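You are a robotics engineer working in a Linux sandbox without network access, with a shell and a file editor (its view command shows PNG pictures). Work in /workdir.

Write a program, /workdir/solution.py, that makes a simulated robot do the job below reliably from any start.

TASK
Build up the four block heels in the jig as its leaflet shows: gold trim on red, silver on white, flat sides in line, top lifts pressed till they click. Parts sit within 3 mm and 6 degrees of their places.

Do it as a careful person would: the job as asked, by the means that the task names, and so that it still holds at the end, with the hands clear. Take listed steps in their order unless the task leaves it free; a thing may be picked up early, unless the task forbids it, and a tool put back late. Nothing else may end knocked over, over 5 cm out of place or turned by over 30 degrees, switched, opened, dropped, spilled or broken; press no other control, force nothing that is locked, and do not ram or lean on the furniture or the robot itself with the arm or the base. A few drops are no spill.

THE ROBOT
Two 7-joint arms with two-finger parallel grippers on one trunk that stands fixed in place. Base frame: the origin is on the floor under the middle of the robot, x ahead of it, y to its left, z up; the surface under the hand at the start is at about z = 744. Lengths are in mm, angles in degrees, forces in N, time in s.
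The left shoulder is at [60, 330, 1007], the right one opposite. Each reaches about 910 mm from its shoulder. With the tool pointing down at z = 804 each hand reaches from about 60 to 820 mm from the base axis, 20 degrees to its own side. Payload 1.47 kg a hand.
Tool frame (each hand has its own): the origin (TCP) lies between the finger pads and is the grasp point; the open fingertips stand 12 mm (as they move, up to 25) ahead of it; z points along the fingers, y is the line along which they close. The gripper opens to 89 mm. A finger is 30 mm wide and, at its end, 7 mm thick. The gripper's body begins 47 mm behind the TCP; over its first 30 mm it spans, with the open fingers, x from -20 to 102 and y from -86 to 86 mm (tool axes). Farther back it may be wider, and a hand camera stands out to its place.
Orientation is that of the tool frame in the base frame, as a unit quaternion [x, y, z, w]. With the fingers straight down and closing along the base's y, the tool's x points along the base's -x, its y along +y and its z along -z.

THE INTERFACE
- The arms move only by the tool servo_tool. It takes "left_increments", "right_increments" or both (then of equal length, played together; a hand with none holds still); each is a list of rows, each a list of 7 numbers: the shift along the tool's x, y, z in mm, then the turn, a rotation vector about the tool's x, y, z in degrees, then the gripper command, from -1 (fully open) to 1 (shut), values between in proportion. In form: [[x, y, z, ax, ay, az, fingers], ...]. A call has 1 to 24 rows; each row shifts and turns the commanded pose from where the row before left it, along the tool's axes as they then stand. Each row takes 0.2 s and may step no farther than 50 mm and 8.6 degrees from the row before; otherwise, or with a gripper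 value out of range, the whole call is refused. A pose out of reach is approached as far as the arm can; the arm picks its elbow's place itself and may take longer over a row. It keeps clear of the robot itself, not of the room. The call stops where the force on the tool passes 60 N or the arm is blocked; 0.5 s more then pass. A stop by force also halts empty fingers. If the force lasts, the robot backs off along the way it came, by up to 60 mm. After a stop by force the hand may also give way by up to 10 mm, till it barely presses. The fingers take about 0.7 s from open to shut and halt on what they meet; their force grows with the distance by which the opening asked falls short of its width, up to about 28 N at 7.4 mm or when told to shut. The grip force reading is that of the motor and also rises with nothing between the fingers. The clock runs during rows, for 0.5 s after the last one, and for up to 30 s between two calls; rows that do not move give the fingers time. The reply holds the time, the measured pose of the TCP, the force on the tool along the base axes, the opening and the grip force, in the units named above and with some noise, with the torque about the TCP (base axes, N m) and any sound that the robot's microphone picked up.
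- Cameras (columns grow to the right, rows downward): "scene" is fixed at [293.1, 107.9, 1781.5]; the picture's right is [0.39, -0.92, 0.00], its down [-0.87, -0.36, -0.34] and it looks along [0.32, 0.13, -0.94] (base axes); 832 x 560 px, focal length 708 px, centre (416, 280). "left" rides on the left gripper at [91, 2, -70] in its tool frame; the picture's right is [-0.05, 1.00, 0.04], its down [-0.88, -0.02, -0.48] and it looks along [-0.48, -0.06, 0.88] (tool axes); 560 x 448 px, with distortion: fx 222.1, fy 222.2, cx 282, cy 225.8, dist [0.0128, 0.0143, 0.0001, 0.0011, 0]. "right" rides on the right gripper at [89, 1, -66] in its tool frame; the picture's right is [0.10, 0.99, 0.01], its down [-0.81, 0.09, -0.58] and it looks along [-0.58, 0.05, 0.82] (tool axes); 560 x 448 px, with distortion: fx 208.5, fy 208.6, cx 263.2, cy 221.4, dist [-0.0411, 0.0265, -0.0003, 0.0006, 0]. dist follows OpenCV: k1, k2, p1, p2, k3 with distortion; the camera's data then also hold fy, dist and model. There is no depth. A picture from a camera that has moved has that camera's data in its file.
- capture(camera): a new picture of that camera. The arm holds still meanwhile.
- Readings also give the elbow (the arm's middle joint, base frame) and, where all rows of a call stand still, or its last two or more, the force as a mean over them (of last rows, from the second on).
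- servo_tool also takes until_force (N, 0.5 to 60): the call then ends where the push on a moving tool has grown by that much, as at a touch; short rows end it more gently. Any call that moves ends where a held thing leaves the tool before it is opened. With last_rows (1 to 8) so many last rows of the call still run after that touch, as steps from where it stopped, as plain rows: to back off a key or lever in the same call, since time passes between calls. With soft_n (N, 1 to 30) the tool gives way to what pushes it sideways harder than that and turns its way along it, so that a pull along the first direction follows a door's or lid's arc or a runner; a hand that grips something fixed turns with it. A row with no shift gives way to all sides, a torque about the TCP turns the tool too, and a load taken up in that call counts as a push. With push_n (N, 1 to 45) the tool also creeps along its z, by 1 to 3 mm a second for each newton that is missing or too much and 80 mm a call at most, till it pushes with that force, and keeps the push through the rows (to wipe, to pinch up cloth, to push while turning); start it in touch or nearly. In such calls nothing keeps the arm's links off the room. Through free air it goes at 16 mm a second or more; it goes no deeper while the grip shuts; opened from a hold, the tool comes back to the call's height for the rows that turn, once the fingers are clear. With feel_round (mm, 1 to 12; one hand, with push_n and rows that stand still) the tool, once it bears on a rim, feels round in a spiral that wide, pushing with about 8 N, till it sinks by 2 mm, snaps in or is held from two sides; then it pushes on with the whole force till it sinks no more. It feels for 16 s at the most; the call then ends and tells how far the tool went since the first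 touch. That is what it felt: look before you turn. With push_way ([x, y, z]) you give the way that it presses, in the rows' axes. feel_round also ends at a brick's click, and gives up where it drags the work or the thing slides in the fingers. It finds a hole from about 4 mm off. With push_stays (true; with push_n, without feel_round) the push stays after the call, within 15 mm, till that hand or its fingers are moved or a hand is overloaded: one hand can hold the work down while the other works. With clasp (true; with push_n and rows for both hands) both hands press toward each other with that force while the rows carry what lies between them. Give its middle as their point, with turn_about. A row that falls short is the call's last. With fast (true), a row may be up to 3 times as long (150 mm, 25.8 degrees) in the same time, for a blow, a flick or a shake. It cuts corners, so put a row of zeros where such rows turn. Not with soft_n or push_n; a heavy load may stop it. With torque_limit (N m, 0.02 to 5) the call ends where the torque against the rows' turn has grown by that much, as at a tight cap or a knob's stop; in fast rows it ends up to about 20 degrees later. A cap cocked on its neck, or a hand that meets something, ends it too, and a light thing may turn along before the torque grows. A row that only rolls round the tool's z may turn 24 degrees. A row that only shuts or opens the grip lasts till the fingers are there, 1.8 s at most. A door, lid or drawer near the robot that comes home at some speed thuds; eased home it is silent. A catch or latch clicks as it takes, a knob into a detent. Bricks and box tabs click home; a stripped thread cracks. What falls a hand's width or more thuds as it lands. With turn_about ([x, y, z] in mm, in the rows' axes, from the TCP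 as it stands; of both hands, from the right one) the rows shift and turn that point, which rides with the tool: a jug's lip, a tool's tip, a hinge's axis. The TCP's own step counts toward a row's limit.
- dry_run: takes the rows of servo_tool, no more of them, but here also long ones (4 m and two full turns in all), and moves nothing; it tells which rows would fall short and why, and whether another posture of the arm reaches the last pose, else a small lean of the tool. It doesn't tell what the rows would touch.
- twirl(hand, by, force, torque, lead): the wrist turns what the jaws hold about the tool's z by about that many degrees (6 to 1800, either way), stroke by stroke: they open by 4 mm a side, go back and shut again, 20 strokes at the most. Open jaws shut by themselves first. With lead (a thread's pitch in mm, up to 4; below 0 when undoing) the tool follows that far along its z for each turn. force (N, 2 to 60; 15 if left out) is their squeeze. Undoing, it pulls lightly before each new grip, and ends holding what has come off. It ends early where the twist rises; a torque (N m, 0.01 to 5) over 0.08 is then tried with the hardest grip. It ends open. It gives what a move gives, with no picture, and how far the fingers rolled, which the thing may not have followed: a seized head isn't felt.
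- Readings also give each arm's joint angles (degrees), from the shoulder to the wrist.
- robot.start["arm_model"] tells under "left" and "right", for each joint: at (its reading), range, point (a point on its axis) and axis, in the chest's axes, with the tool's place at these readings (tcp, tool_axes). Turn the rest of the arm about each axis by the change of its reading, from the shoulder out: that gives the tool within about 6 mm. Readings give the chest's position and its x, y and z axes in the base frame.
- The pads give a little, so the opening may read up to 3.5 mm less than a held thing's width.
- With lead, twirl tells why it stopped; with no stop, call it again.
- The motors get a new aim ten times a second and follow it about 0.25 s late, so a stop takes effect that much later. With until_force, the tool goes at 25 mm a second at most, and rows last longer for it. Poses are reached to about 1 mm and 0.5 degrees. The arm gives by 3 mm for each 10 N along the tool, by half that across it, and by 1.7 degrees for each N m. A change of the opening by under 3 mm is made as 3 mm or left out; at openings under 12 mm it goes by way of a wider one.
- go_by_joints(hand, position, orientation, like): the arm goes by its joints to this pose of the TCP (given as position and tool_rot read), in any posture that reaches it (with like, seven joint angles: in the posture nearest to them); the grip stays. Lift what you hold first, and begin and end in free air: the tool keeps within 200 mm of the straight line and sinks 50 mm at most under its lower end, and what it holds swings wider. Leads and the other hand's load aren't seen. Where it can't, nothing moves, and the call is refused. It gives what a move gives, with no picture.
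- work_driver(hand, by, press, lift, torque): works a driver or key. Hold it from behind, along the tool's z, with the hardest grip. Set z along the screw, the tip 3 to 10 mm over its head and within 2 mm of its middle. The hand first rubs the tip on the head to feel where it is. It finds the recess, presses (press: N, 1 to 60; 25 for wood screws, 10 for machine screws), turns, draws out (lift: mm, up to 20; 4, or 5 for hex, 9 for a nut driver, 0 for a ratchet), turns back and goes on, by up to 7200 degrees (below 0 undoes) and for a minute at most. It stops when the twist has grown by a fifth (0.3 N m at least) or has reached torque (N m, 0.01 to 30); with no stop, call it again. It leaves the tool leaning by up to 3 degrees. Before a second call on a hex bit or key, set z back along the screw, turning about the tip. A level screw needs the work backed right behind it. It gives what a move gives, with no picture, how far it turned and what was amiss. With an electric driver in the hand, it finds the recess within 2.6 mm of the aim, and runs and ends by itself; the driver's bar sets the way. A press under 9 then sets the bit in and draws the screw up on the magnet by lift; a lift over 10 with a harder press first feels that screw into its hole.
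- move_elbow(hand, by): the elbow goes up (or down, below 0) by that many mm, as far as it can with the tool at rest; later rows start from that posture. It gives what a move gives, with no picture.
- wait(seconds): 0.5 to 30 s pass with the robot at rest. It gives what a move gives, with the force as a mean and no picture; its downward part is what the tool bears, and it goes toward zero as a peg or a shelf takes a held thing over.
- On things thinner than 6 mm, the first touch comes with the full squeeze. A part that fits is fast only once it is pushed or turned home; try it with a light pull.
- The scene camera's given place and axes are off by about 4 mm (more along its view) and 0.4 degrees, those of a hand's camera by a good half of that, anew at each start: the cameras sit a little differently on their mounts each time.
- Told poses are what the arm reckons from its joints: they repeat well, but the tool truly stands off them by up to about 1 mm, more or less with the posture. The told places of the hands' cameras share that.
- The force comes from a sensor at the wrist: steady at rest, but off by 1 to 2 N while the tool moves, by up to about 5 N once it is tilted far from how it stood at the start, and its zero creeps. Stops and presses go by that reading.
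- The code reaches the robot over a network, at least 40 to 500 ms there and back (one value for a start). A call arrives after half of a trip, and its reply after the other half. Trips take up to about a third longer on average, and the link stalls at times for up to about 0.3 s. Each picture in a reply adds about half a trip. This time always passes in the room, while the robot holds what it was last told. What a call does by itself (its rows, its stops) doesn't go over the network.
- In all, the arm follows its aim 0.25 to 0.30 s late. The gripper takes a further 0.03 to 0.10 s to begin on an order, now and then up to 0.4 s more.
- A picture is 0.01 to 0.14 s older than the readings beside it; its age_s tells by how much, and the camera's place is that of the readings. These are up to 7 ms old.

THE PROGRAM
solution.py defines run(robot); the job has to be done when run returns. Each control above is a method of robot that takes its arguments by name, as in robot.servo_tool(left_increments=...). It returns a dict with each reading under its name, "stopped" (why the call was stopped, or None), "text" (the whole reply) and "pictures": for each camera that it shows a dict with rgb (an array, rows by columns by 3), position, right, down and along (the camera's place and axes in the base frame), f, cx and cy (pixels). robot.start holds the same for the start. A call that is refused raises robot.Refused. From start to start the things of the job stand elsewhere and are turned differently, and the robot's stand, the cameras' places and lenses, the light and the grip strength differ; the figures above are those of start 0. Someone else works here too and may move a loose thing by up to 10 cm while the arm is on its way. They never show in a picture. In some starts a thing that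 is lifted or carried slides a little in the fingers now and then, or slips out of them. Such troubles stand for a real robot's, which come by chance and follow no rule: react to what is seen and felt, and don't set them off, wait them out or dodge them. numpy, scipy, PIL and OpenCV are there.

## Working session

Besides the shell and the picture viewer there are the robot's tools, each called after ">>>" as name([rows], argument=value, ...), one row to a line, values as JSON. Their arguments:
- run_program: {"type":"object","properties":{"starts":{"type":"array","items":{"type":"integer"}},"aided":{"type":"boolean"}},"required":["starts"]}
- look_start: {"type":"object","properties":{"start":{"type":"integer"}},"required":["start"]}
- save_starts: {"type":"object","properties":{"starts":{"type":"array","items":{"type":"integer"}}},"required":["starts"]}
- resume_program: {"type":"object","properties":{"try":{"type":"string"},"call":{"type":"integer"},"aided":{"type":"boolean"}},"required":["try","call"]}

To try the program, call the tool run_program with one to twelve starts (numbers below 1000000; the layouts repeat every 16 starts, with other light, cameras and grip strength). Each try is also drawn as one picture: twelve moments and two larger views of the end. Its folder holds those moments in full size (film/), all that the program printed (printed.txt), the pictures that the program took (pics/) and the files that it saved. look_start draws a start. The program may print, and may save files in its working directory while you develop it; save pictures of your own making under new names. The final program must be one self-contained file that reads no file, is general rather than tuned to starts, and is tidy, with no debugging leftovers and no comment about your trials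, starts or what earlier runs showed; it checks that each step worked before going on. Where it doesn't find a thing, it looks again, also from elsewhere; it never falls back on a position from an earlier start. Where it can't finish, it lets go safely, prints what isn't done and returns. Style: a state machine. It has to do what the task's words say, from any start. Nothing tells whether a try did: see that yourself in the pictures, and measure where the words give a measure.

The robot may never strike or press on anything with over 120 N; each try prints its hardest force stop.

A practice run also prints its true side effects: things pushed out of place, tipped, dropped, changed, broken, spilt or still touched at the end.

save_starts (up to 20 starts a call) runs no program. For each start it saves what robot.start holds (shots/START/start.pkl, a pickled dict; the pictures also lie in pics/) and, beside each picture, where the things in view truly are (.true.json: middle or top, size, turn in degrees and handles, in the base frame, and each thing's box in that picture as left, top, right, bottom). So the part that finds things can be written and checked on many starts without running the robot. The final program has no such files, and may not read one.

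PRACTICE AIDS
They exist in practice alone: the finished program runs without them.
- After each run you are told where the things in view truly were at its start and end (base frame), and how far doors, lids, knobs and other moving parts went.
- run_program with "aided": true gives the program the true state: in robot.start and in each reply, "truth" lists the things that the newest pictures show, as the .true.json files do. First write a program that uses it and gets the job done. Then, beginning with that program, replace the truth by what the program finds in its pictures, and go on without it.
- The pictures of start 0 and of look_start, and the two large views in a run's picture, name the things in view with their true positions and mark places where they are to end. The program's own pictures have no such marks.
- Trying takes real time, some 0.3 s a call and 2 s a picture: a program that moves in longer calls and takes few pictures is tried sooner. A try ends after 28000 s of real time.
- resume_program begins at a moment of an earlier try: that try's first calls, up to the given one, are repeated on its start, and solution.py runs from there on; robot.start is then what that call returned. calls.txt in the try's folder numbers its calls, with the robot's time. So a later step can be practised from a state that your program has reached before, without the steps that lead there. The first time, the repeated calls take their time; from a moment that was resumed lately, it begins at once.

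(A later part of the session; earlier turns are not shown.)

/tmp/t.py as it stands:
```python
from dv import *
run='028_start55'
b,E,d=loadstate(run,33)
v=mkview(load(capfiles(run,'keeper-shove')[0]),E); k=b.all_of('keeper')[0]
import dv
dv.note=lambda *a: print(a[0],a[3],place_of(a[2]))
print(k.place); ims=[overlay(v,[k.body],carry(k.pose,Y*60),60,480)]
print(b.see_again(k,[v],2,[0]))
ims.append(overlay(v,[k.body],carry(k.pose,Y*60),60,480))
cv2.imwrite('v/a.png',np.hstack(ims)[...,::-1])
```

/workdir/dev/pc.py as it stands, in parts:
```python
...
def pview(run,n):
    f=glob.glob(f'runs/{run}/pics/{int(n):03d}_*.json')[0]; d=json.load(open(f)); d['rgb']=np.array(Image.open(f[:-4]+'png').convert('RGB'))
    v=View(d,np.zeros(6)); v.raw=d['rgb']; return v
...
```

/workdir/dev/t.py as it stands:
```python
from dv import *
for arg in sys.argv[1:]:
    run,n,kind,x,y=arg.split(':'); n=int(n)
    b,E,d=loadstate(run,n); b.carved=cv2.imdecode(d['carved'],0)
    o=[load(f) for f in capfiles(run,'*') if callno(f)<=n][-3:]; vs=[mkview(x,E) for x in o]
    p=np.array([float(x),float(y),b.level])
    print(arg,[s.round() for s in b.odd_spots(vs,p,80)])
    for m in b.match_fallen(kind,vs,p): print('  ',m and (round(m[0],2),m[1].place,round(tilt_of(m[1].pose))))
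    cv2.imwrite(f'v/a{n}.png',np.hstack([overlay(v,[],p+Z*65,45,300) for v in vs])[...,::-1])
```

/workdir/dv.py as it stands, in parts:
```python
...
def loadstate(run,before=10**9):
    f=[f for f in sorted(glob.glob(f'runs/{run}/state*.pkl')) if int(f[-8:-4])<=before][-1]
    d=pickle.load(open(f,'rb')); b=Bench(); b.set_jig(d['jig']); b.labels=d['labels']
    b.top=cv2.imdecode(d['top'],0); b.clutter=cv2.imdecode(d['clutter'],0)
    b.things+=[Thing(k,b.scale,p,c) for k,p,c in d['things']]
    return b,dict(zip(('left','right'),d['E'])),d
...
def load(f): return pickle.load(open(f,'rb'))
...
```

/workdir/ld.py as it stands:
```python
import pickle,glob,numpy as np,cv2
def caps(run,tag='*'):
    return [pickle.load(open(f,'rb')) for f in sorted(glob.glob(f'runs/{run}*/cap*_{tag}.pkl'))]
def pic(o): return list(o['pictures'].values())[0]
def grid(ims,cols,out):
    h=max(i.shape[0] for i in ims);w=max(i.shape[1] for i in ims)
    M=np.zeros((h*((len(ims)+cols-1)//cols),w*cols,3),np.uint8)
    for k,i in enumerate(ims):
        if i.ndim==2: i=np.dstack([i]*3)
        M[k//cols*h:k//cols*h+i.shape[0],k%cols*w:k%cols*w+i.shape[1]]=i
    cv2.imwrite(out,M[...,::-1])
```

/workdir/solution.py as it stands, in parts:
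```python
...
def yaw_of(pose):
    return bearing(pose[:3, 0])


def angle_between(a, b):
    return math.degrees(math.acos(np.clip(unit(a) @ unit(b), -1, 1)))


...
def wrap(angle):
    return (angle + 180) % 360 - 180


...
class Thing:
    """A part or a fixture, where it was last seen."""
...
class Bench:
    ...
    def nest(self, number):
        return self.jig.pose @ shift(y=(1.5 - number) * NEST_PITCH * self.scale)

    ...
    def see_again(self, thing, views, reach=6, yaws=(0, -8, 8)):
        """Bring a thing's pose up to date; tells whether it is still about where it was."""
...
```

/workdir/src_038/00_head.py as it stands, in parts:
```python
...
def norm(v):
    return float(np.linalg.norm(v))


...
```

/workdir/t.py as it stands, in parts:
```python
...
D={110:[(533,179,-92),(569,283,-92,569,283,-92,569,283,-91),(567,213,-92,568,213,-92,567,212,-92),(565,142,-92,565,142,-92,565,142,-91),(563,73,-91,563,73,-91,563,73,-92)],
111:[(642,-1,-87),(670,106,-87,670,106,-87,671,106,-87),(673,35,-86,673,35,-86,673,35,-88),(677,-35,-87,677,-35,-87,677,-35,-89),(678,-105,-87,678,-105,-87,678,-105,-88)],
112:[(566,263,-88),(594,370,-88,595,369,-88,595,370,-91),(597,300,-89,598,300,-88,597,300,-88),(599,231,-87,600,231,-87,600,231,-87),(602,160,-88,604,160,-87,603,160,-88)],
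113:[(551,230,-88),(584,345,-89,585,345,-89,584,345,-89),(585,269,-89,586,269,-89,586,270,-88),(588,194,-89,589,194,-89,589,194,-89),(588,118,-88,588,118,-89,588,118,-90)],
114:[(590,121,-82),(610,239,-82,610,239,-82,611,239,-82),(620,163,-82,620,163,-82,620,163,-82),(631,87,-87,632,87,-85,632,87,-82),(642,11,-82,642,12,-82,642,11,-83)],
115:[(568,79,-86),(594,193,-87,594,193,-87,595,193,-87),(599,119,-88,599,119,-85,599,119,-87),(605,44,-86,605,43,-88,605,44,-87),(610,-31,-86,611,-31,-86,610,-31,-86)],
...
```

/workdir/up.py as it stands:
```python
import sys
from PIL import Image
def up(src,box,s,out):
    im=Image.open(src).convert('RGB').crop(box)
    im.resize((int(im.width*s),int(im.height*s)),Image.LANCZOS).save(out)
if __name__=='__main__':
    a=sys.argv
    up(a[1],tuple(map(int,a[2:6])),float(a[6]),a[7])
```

View /workdir/v/a.png

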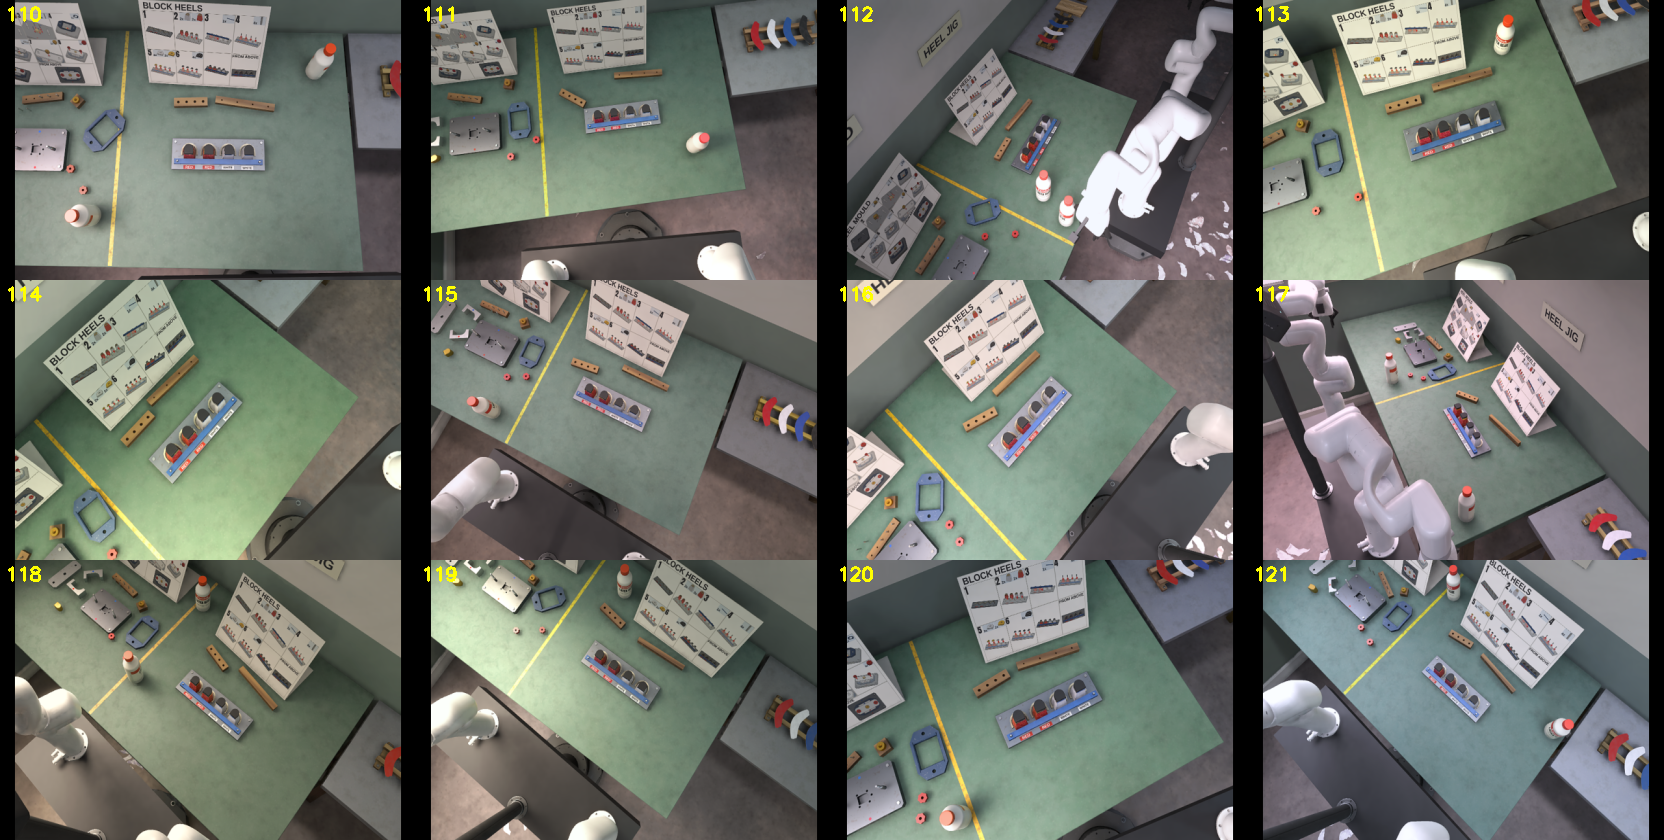

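```bash
cd /workdir && cat >> t.py <<'E'
import glob,pickle,collections
J=collections.defaultdict(list)
for run in sorted(glob.glob('runs/02[4-7]*')+glob.glob('runs/03[35]*')):
    fs=sorted(glob.glob(run+'/state*.pkl'))
    if fs: J[int(run.split('start')[1])%16].append(pickle.load(open(fs[-1],'rb'))['jig'])
print()
for s,(k,*N) in D.items():
    j=np.mean(J[s%16],0); N=np.array(N,float).reshape(4,3,3); sc=j[4]
    a=np.radians(j[3]); ex=np.array([np.cos(a),np.sin(a)]); ey=np.array([-ex[1],ex[0]])
    P=np.array(k[:2])+sc*(33.13*ex+np.outer(1.5-np.arange(4),69.87*ey)); e=N[...,:2]-P[:,None]
    print(s,len(J[s%16]),'yaw %.2f sc %.3f'%(j[3],sc),'max mm %.1f'%np.linalg.norm(e,axis=2).max(),'heel dx',(e[:,0]@ex).round(1),'max deg',np.abs(N[...,2]+90-j[3]).max().round(1))
E
python3 t.py | tail -12; ls shots/0 shots/0/pics | head; python3 -c "
import json;d=json.load(open('shots/0/pics/000_scene.true.json'));print(str(d)[:700])" 2>&1 | tail -2; python3 up.py start0/pics/000_scene.png 0 0 832 560 1 v/a.png
```

```text
110 2 yaw -1.60 sc 1.003 max mm 1.1 heel dx [-0.2 -0.2 -0.2 -0.3] max deg 0.6
111 3 yaw 2.66 sc 1.004 max mm 2.2 heel dx [-0.3 -0.6  0.1 -2.1] max deg 1.7
112 2 yaw 2.34 sc 1.003 max mm 2.3 heel dx [-0.9 -0.7 -1.6 -1.4] max deg 3.3
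113 2 yaw 1.56 sc 1.081 max mm 1.9 heel dx [ 0.3 -0.8  0.2 -1.9] max deg 1.6
114 3 yaw 7.92 sc 1.099 max mm 1.3 heel dx [-0.3 -0.9 -0.5 -0. ] max deg 4.9
115 3 yaw 3.81 sc 1.068 max mm 1.9 heel dx [-1.9 -1.8 -0.8 -0.8] max deg 1.8
116 2 yaw 0.81 sc 1.107 max mm 1.4 heel dx [-1.  -1.1 -1.2 -1.3] max deg 0.8
117 3 yaw -1.84 sc 0.989 max mm 2.1 heel dx [-2.1 -1.8 -1.6 -1.4] max deg 1.2
118 2 yaw 2.66 sc 0.998 max mm 1.8 heel dx [-0.2 -1.4 -0.6 -0.9] max deg 3.7
119 2 yaw 2.93 sc 1.074 max mm 2.3 heel dx [-0.8 -0.6 -0.4 -2.3] max deg 2.1
120 3 yaw 6.77 sc 1.093 max mm 1.2 heel dx [-0.3 -0.5  0.5  0.5] max deg 1.8
121 2 yaw 0.60 sc 0.991 max mm 2.0 heel dx [-1.7 -1.5 -1.2 -1.9] max deg 2.4
shots/0:
pics
start.pkl

shots/0/pics:
000_left.json
000_left.png
000_left.true.json
000_right.json
000_right.png
{'time_s': 0.0, 'things': [{'name': 'keeper bar', 'centre': [670.0, 244.0, 751.0], 'size': [319.0, 17.0, 13.0], 'yaw': 92.0, 'tilt': 0, 'foot_top_z': [744.0, 757.0], 'box': [331, 222, 526, 303]}, {'name': 'red block heel', 'centre': [482.0, 646.0, 766.0], 'size': [45.0, 46.0, 44.0], 'yaw': -3.0, 'tilt': 0, 'foot_top_z': [744.0, 788.0], 'box': [124, 253, 163, 289]}, {'name': 'steel heel tube', 'centre': [717.0, 430.0, 766.0], 'size': [8.0, 7.0, 35.0], 'yaw': 80.0, 'tilt': 0, 'foot_top_z': [749.0, 784.0], 'box': [327, 183, 334, 194]}, {'name': 'gold trim plate', 'centre': [592.0, 78.0, 748.0], 'size': [33.0, 33.0, 8.0], 'yaw': -15.0, 'tilt': 0, 'foot_top_z': [744.0, 752.0], 'box': [498, 336, 5
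```

View /workdir/v/a.png

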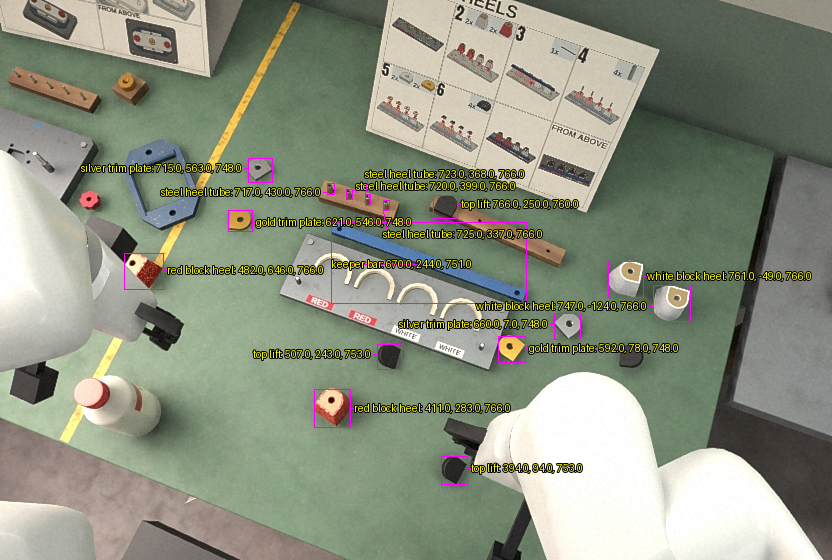

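```bash
cd /workdir; cp t.py dev/endcalc.py; cp solution.py dev/solution_038.py; cat > t.py <<'E'
import dv
from dv import *
from dev.pc import *
b,E,d=loadstate('035_start66'); b.things=[b.jig]
for f in sorted(glob.glob('runs/038_start114/pics/*.json')):
    n=int(f.split('/')[-1][:3]); j=json.load(open(f)); p=np.array([631,87,792.])
    if n<150 or norm(p-j['position'])>215 or angle_between(p-j['position'],j['along'])>40: continue
    v=pview('038_start114',n); got=[]; dv.note=lambda *a: got.append(a)
    h=Thing('heel',b.scale,b.nest(2)); b.see_again(h,[v],6)
    print(f"{n}:{wrap(yaw_of(got[0][2])-yaw_of(b.jig.pose)):.1f}/{got[0][3]:.2f}@y{j['position'][1]:.0f}z{j['position'][2]:.0f}",end='  ')
E
python3 t.py
```

```text
152:-7.0/0.32@y95z907  161:1.4/0.67@y93z912  168:-4.0/0.75@y48z927  186:-4.0/0.44@y-60z938  195:-4.6/0.63@y-56z948  216:2.2/0.52@y28z897  223:1.6/0.55@y26z903  234:1.7/0.54@y27z893  272:4.8/0.71@y139z924  279:4.6/0.71@y138z928  294:-3.9/0.72@y62z922  302:-4.4/0.71@y64z929  317:0.2/0.58@y-35z938  324:-1.3/0.57@y-34z942  363:6.5/0.41@y169z954  372:0.5/0.57@y170z949  391:0.4/0.55@y95z898  400:2.0/0.65@y96z896  415:1.9/0.56@y-82z920  422:-0.5/0.65@y-82z920  513:-0.9/0.65@y167z969  520:-1.4/0.65@y168z966  523:-2.6/0.41@y168z900  536:3.9/0.71@y125z946  550:2.1/0.64@y97z908  557:0.4/0.52@y97z903  560:-2.8/0.52@y97z900  573:0.9/0.46@y96z895  576:-5.3/0.43@y97z901  591:-7.4/0.53@y50z945  602:-9.9/0.43@y95z902  606:-8.2/0.43@y96z901  623:-9.9/0.57@y46z946  665:3.7/0.41@y20z939  672:3.6/0.36@y20z937  675:-6.8/0.41@y-9z905  689:2.6/0.48@y65z950  
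```

```bash
cd /workdir && cmp solution.py dev/solution_038.py && echo same && wc -l solution.py && awk 'length>100' solution.py | wc -l && python -m py_compile solution.py && echo compiled && grep -n -i -E "open\(|imwrite|imread|pickle|truth|np\.save|np\.load|debug|trial|start [0-9]|TODO|XXX" solution.py | head -30
```

```text
same
2158 solution.py
0
compiled
571:        def travel(trial):
575:                in zip(sightings(trial), matches)])
615:    values, shares = adjust(lambda trial: [(view, shape, posed(trial)) for view in views],
```

```bash
cd /workdir && cat src/70_job.py
```

```text
# ------------------------------------------------------------------ the job

@dataclasses.dataclass
class Fit:
    """How a kind of part goes in.

    Its seat lies so high over the jig's plate.  At mouth over the seat it meets its
    counterpart, and at release over the seat it is let go.  It is lowered aside of its
    seat, toward the nests' open side, and in the end pressed with so many newtons, at a spot
    so far from its middle.  It is straightened if it is out of line by more than twist.
    """

    seat: float
    mouth: float
    release: float = 0.0
    aside: float = 0.0
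    press: float = 0.0
    spot: float = 0.0
    twist: float = 180.0


FITS = {"heel": Fit(0, 8, aside=1.5, twist=3),
        "keeper": Fit(0, PIN_HEIGHT, release=13, press=8, spot=-6),
        "tube": Fit(TUBE_TOP - TUBE_LENGTH, TUBE_LENGTH + HEEL_HEIGHT - TUBE_TOP, release=12),
        "trim": Fit(HEEL_HEIGHT, TUBE_TOP - HEEL_HEIGHT, spot=14.5, twist=2.5),
        "lift": Fit(HEEL_HEIGHT + TRIM_HEIGHT, LIFT_PIN - 1, release=3, press=50, twist=2.5)}
SURVEY_SHIFTS = (0, 0), (70, 90), (-30, -90), (45, -40)
MOST_TROUBLES = 10


class Step:
    """One part's place in the leaflet's order."""

    def __init__(self, kind, nest):
        self.kind, self.nest, self.fit = kind, nest, FITS[kind]
        self.part, self.pressed, self.done = None, False, False
        self.troubles = self.moves = self.straightenings = self.clicks_before = 0
        self.survey_shifts, self.failed = itertools.cycle(SURVEY_SHIFTS), []

    def __str__(self):
        return self.kind if self.kind == "keeper" else f"{self.kind} {self.nest + 1}"


class Job:
    """The state machine: each state is a method that returns the next state."""

    def __init__(self, robot):
        self.robot, self.bench = robot, Bench()
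        self.hands = Hands(robot, self.bench)
        self.steps = [Step(kind, nest) for kind in FITS for nest in range(COUNTS[kind])]
        self.step, self.arm, self.views = self.steps[0], self.hands.arms[0], []
        self.plan = self.origin = self.lost_at = self.crooked = None
        self.tries = 0

    def run(self):
        state = self.survey
        while state:
            try:
                state = state()
            except (Trouble, self.robot.Refused) as trouble:
                print(f"{self.step}: {trouble}")
                self.step.troubles += 1
                state = self.recover if self.step.troubles < MOST_TROUBLES + 2 else self.finish
        undone = [str(step) for step in self.steps if not step.done]
        print("Not done: " + ", ".join(undone) if undone else "All four heels are built up.")

    # What the states share.

    @property
    def part(self):
        return self.step.part

    def seat(self):
        bench = self.bench
        if self.step.kind == "keeper":
            return bench.jig.pose @ shift(PIN_X * bench.scale)
        return bench.nest(self.step.nest) @ shift(z=self.step.fit.seat * bench.scale)

    def planner(self):
        return Planner(self.bench, self.hands.arms, self.part, self.seat(), self.step.failed)

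    def loose_parts(self):
        """The known parts that would do for this step, the one at hand first."""
        label = self.bench.labels[self.step.nest]
        colour = {"heel": label, "trim": TRIM_FOR[label]}.get(self.step.kind)
        built_in = [step.part for step in self.steps if step.done]
        parts = [part for part in self.bench.all_of(self.step.kind)
                 if part.colour == colour and part not in built_in]
        return sorted(parts, key=lambda part: (part is not self.part, -part.place[1]))

    def see_held(self, view, carried):
        """Bring the part's pose in the fingers up to date; on its way it may have slid down."""
        arm, part = self.arm, self.part
        pose = view.tool @ arm.hold
        if carried and part.kind != "tube":
            slid = [shift(z=-depth) @ pose for depth in np.arange(0, 14, 0.5)]
            scores = [edge_scores(view, part.shape, lower, offsets_within(0.5, 0.5)).max()
                      + 0.1 * (lower is slid[0]) for lower in slid]
            pose = slid[np.argmax(scores)]
        leeway = 1.5, 1, 0.3 if carried else 0.03, 0.5, 3, 0.01 if part.kind == "tube" else 4
        axes = turn(Z * bearing(np.cross(view.tool[:3, 1], Z)))
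        pose, share = refit([view], part.shape, pose, leeway, axes=axes)
        note("held", part, pose, share, view)
        if share > 0.45:
            part.pose, arm.hold = pose, inverse(view.tool) @ pose
        return share > 0.45 or part.kind == "tube"

    def see_keeper(self):
        """Bring the keeper's pose up to date, with both of its ends in the picture."""
        arm, part = self.arm, self.part
        spin = wrap(2 * (bearing(part.pose[:3, 1]) + 90 - arm.azimuth(part.place))) / 2
        if not self.bench.see_again(part, [self.hands.look(arm, part.place, 160, spin)]):
            raise Trouble("the part is not where it was")

    def see_trim(self):
        """Look at the flat side of the plate under the lift; returns the plate if it is seen."""
        arm, seat, bench = self.arm, self.seat(), self.bench
        trim = next(step.part for step in self.steps
                    if (step.kind, step.nest) == ("trim", self.step.nest))
        trim.pose = moved_to(seat, self.part.place - Z * TRIM_HEIGHT * bench.scale)
        spin = np.clip(wrap(yaw_of(seat) + 180 - arm.azimuth(trim.place)), -165, 165)
        views = (self.hands.look(arm, carry(seat, (beyond, 0, 5)), 65, spin, lean)
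                 for beyond, lean in ((50, 20), (10, 0)))
        return trim if any(bench.see_covered_trim(trim, view) for view in views) else None

    def touch(self, ways, relief, depth):
        """Lower shut fingers at the easiest of some poses till they touch; returns that pose."""
        self.arm, tool = min(ways, key=lambda way: strain(*way, [0], relief, 0)
                             + 2 * (way[0] is not self.arm))
        self.hands.go(self.arm, shift(z=45) @ tool)
        self.arm.open_to(0)
        self.arm.sink_to(tool[2, 3] - depth, 3)
        return tool

    def inspect(self, point):
        """Look at a spot from three sides for the part that is missing."""
        bench, kind, arm = self.bench, self.step.kind, self.hands.nearest(point)
        point = np.append(point[:2], bench.level)
        distance = {"tube": 110, "keeper": 190}.get(kind, 150)
        views = [self.hands.look(arm, point, distance, spin) for spin in (-100, 0, 100)]
        note("lost", views, point)
        bench.find(kind, views, [*bench.odd_spots(views, point, 80), point])
        if not bench.lacks(kind):
            self.step.part = bench.all_of(kind)[-1]

    # The states.

    def survey(self):
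        """Look over the bench and find the jig."""
        self.views = self.hands.survey(next(self.step.survey_shifts))
        self.bench.find_jig(self.views)
        self.bench.calibrate(self.views, [arm.mount_error for arm in self.hands.arms])
        self.bench.carve(self.views)
        return self.measure_jig

    def measure_jig(self):
        """Look at the jig closely with both hands."""
        bench = self.bench
        for arm in reversed(self.hands.arms):
            point = min((place_of(bench.nest(k)) for k in (0.5, 2.5)),
                        key=lambda point: norm(point - arm.shoulder))
            self.views += [self.hands.look(arm, point, 125, spin, lean)
                           for spin, lean in ((-100, 0), (0, 30), (0, 0), (100, 0))]
        bench.calibrate(self.views, [arm.mount_error for arm in self.hands.arms])
        return self.touch_jig

    def touch_jig(self):
        """Feel in an empty nest how high the jig's plate lies."""
        bench = self.bench
        ways = [(arm, bench.nest(k) @ pinch((-4, 0, 0), yaw, 0, 0))
                for arm in self.hands.arms for k in range(4) for yaw in range(0, 360, 90)]
        tool = self.touch(ways, bench.relief(without=bench.jig), 9)
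        height = place_of(self.arm.pose - tool)[2]
        self.arm.nudge(Z * 45)
        if abs(height) > 7:
            raise Trouble("the jig is not where it was seen")
        note("plate", height)
        bench.jig.pose = shift(z=height) @ bench.jig.pose
        bench.calibrate(self.views, [arm.mount_error for arm in self.hands.arms], 0.01)
        return self.find_parts

    def find_parts(self):
        """Find the nests' labels, the racks and the parts in the pictures taken so far."""
        bench = self.bench
        bench.read_labels(self.views)
        bench.carve(self.views)
        for kind in COUNTS:
            bench.find(kind, self.views)
        bench.usual_oddities = bench.oddities(self.views)
        self.views, self.lost_at = [], bench.jig.place
        return self.choose

    def choose(self):
        """Take up the leaflet's next step, and plan its part's next move."""
        waiting = [step for step in self.steps if not step.done]
        if not waiting or max(waiting[0].troubles, waiting[0].moves / 2) >= MOST_TROUBLES:
            return self.finish
        self.step, self.plan = waiting[0], None
        self.step.moves += 1
        if not self.loose_parts():
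            return self.sweep
        for part in self.loose_parts():
            self.step.part = part
            self.plan = self.planner().best()
            if self.plan:
                self.arm = self.plan.arm
                return self.approach
        if self.step.kind == "keeper":
            return self.shove
        raise Trouble("no hand can get at the part")

    def shove(self):
        """Swing the keeper off the jig's edge, so that a finger fits between them."""
        way = self.planner().shove()
        if not way:
            raise Trouble("no hand can get at the part")
        self.arm, (start, *stops) = way
        self.see_keeper()
        self.hands.go(self.arm, shift(z=60) @ start)
        self.arm.open_to(0)
        if not self.arm.close_in(start, (20, 0)):
            raise Trouble("the fingers met something")
        for stop in stops:
            self.arm.slide(stop, 3, until_force=8)
        self.arm.nudge(3 * unit(place_of(start - stops[0])))
        self.arm.nudge(Z * 60, stride=10)
        return self.search

    def approach(self):
        """Bring the open fingers round the part, looking at it on the way."""
        arm, part, grasp = self.arm, self.part, self.plan.grasp
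        self.step.failed.append(part.pose @ grasp.tool)
        if part.kind == "keeper":
            self.see_keeper()
        self.hands.go(arm, shift(z=60) @ part.pose @ grasp.tool)
        arm.open_to(grasp.opening)
        for reach, heights in ((6, [28]), (3, [14, 5, 0])):
            if not self.bench.see_again(part, [arm.picture()], reach):
                raise Trouble("the part is not where it was")
            tool = part.pose @ grasp.tool
            if not arm.close_in(tool, heights) and place_of(arm.pose - tool)[2] > 2.5:
                raise Trouble("the fingers met something")
        if grasp.on_floor:
            arm.sink_to(tool[2, 3] - 6, 1)
            arm.nudge(Z * (0.6 + tip_reach(grasp.width) - tip_reach(grasp.opening)))
        return self.grip

    def grip(self):
        """Shut the fingers, see how the part sits in them, and lift it."""
        arm, part, grasp = self.arm, self.part, self.plan.grasp
        arm.open_to(0)
        least = LEAST_HOLD if grasp.good_for < SEATING else max(grasp.width - 4.5, LEAST_HOLD)
        if not least < arm.gap < grasp.opening - 2:
            arm.open_to(grasp.opening)
            raise Trouble("the fingers did not get the part")
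        self.origin, self.tries = part.pose, 0
        arm.hold = inverse(arm.pose) @ part.pose
        arm.hold[1, 3] = inverse(grasp.tool)[1, 3]
        self.see_held(arm.picture(), carried=False)
        if arm.nudge(Z * 60, stride=8)["stopped"] or not arm.holding:
            raise Trouble("the part did not come along")
        self.step.failed.pop()
        return self.carry_over if self.plan.final else self.put_down

    def put_down(self):
        """Set the part down on the mat."""
        arm, part, plan = self.arm, self.part, self.plan
        tool = plan.goal @ plan.grasp.tool
        self.hands.go(arm, shift(z=45) @ tool, part)
        arm.sink_to(tool[2, 3] - 6, 3)
        arm.open_to(plan.grasp.opening)
        part.pose, arm.hold = plan.goal, None
        arm.nudge(-20 * tool[:3, 2], stride=5)
        arm.nudge(Z * 45, stride=12)
        steady = plan.grasp.good_for > CARRYING and tilt_of(self.origin) < 60
        if steady and self.bench.see_again(part, [arm.picture()]):
            return self.choose
        return self.search

    def carry_over(self):
        """Bring the part over its seat, and see both of them in one picture."""
        arm, part, plan, bench = self.arm, self.part, self.plan, self.bench
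        self.tries += 1
        over = self.step.fit.mouth + (50 if part.kind in ("heel", "keeper") else 30)
        self.hands.go(arm, shift(z=over) @ plan.goal @ inverse(arm.hold), part)
        if part.kind in ("heel", "keeper", "tube"):
            arm.nudge(-Z * 12)
        view = arm.picture()
        if not arm.holding or not self.see_held(view, carried=True):
            raise Trouble("the part has slipped")
        if part.kind in ("heel", "keeper"):
            bench.see_again(bench.jig, [view], 3, [0])
        seat, nest = self.seat(), bench.nest(self.step.nest)
        if part.kind == "tube":
            seat[:2, 3] = dark_spot(view, carry(nest, Z * HEEL_HEIGHT * bench.scale),
                                    HEEL_BORE * bench.scale)[0][:2]
        elif part.kind in ("trim", "lift"):
            mouth = bench.tube_mouth(view, carry(nest, Z * TUBE_TOP * bench.scale))
            seat[:2, 3] = seat[:2, 3] if mouth is None else mouth[:2]
        note("spot", place_of(seat - self.seat())[:2])
        plan.goal = seat @ turn(Z * 30 * round((yaw_of(plan.goal) - yaw_of(seat)) / 30))
        return self.insert

    def insert(self):
        """Lower the part into its seat, feeling round for the way in where it meets a rim."""
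        arm, goal, fit, scale = self.arm, self.plan.goal, self.step.fit, self.bench.scale
        tool = goal @ inverse(arm.hold)
        lowest = tool[2, 3] + (fit.release * scale or -3)
        entered = tool[2, 3] + scale * (0.6 * fit.release + 0.4 * fit.mouth)
        self.step.clicks_before = self.hands.clicks
        entry = shift(*-fit.aside * goal[:3, 0]) @ tool
        if arm.close_in(entry, fit.mouth * scale + np.array([9, 6, 3])):
            arm.slide(moved_to(entry, (*entry[:2, 3], lowest)), 1.5, until_force=4)
        note("left", arm.pose[2, 3] - tool[2, 3])
        if arm.pose[2, 3] > entered and arm.holding:
            if self.step.kind == "lift" and self.tries != 2:
                arm.tap_round(entered)
            else:
                arm.feel_round(1 + 2 * self.tries, 6)
            arm.sink_to(lowest)
            note("felt", place_of(arm.pose - tool))
        if arm.pose[2, 3] > entered or norm(place_of(arm.pose - tool)[:2]) > 7 or not arm.holding:
            raise Trouble("it did not go in")
        if fit.aside:
            arm.slide(moved_to(tool, (*tool[:2, 3], arm.pose[2, 3] + 0.3)), 0.7, until_force=3)
        return self.release

    def release(self):
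        """Let the seated part go without a jerk, and rise."""
        arm, part = self.arm, self.part
        arm.ease()
        arm.open_to(self.plan.grasp.width + 8)
        part.pose, arm.hold = self.plan.goal, None
        arm.nudge(Z * (50 if part.kind in ("heel", "keeper") else 35), stride=10)
        return self.check

    def check(self):
        """See that the part sits in its place; in doubt, from three sides."""
        step, part, bench = self.step, self.part, self.bench
        views, expected = [self.arm.picture()], part.pose
        if not bench.see_again(part, views, 2) or norm(place_of(part.pose - expected)) > 2:
            part.pose = expected
            views += [self.hands.look(self.arm, part.place, 90, spin) for spin in (-70, 70)]
            if not bench.see_again(part, views, 3, range(0, 360, 8)) and not step.pressed:
                raise Trouble("it is not in its place")
        return self.check_line

    def check_line(self):
        """See that the flat sides are in line; a lift may have turned the plate under it."""
        step, part, seat = self.step, self.part, self.seat()
        limits = {part: step.fit.twist + 1.5 * step.pressed}
        if part.kind == "lift" and not step.pressed and (trim := self.see_trim()):
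            limits = {trim: FITS["trim"].twist, **limits}
        for thing, limit in limits.items():
            error = inverse(seat) @ thing.pose
            note("error", thing.kind, place_of(error), yaw_of(error))
            turned = abs(yaw_of(error)) > limit + step.straightenings / 5
            shifted = thing.kind == "heel" and norm(place_of(error)[:2]) > 1.8
            if (turned or shifted) and step.straightenings < 8:
                self.crooked = thing
                return self.straighten
        if (step.fit.press or step.troubles) and not step.pressed:
            return self.press
        step.done, self.bench.doubts = True, []
        return self.choose

    def straighten(self):
        """Take hold of a seated part again and turn it in line; a lift is then pressed anew."""
        step, part, plan = self.step, self.crooked, self.plan
        note("! straighten", part.kind, round(yaw_of(inverse(self.seat()) @ part.pose), 1))
        self.arm = arm = plan.arm
        rise = 0 if step.pressed else {"heel": 0, "trim": 1.5, "lift": 2.5}[part.kind]
        step.straightenings, step.pressed = step.straightenings + 1, False
        tool = part.pose @ plan.grasp.tool
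        self.hands.go(arm, shift(z=40) @ tool)
        arm.open_to(plan.grasp.width + 10)
        if not arm.close_in(tool, (18, 6, 0.5)):
            raise Trouble("the fingers met something")
        arm.open_to(0)
        arm.nudge(Z * rise)
        goal = self.seat() if part.kind == "heel" else moved_to(self.seat(), part.place)
        arm.slide(goal @ inverse(part.pose) @ arm.aim, 1, until_force=5)
        plan.goal, part.pose = goal @ inverse(part.pose) @ self.part.pose, goal
        return self.release

    def press(self):
        """Feel that the part is down; press the keeper home, and a lift till it clicks."""
        step, part, bench = self.step, self.part, self.bench
        top = part.pose @ shift(step.fit.spot, 0, HEIGHTS[part.kind] * bench.scale)
        if part.kind == "keeper":
            top = self.seat() @ inverse(part.pose) @ top
        yaws = (90, -90) if step.fit.spot else range(0, 360, 30)
        ways = [(arm, top @ pinch((0, 0, 0), yaw, 0, 0)) for arm in self.hands.arms for yaw in yaws]
        tool = self.touch(ways, bench.relief(without=part), 5)
        arm = self.arm
        if step.fit.press and abs(place_of(arm.pose - tool)[2]) < 4.5:
            arm.press(step.fit.press * (0.6 if self.hands.clicks > step.clicks_before else 1))
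        left = place_of(arm.pose - tool)[2]
        note("left", left)
        arm.nudge(Z * 45)
        arm.open_to(50)
        clicked = self.hands.clicks > step.clicks_before
        step.pressed = clicked and left > -4.5 if part.kind == "lift" else abs(left) < 2.5
        if not step.pressed:
            raise Trouble("it does not go home")
        return self.check

    def recover(self):
        """Back off after a trouble, and decide how to go on."""
        arm, part, plan = self.arm, self.part, self.plan
        if not self.bench.labels:
            return self.survey if self.step.troubles < len(SURVEY_SHIFTS) else self.finish
        arm.ease()
        carried = arm.hold is not None
        if carried:
            part.pose = arm.pose @ arm.hold
        if arm.pose[2, 3] < self.bench.level + 130:
            arm.nudge(Z * 45, stride=5)
        if arm.holding and plan.final and self.tries < 3:
            return self.carry_over
        if arm.holding:
            part.pose, plan.final = self.origin, False
            plan.goal = self.planner().resting_place(arm, plan.grasp)
            return self.put_down
        arm.hold = None
        if carried and plan.final and norm(place_of(part.pose - plan.goal)[:2]) < 8:
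            part.pose = plan.goal
            arm.open_to(50)
            return self.check
        return self.search if self.step.troubles < MOST_TROUBLES else self.finish

    def search(self):
        """Look for the step's part round where it was last; what cannot be had may be no part."""
        if self.part:
            self.bench.things.remove(self.part)
            self.lost_at, self.step.part = self.part.place, None
            self.bench.doubts.append(self.lost_at)
            self.inspect(self.lost_at)
        return self.choose if self.part else self.sweep

    def sweep(self):
        """Look for a missing part over the whole bench, and closely where something is odd."""
        bench, kind = self.bench, self.step.kind
        views = self.hands.survey(next(self.step.survey_shifts))
        bench.find("tube rack", views)
        bench.find(kind, views)
        for spot in bench.odd_spots(views, self.lost_at, 400):
            if bench.lacks(kind):
                with contextlib.suppress(Trouble):
                    self.inspect(spot)
        if not self.loose_parts():
            bench.doubts.clear()
            raise Trouble("the part is not in sight")
        return self.choose

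    def finish(self):
        """Let go of whatever is still held, and bring the hands clear."""
        if self.arm.holding:
            self.arm.sink_to(self.bench.level, 5)
            self.arm.open_to(self.plan.grasp.opening)
            self.arm.nudge(Z * 60, stride=12)
        for arm in self.hands.arms:
            with contextlib.suppress(Trouble):
                self.hands.park(arm)


def run(robot):
    Job(robot).run()
```

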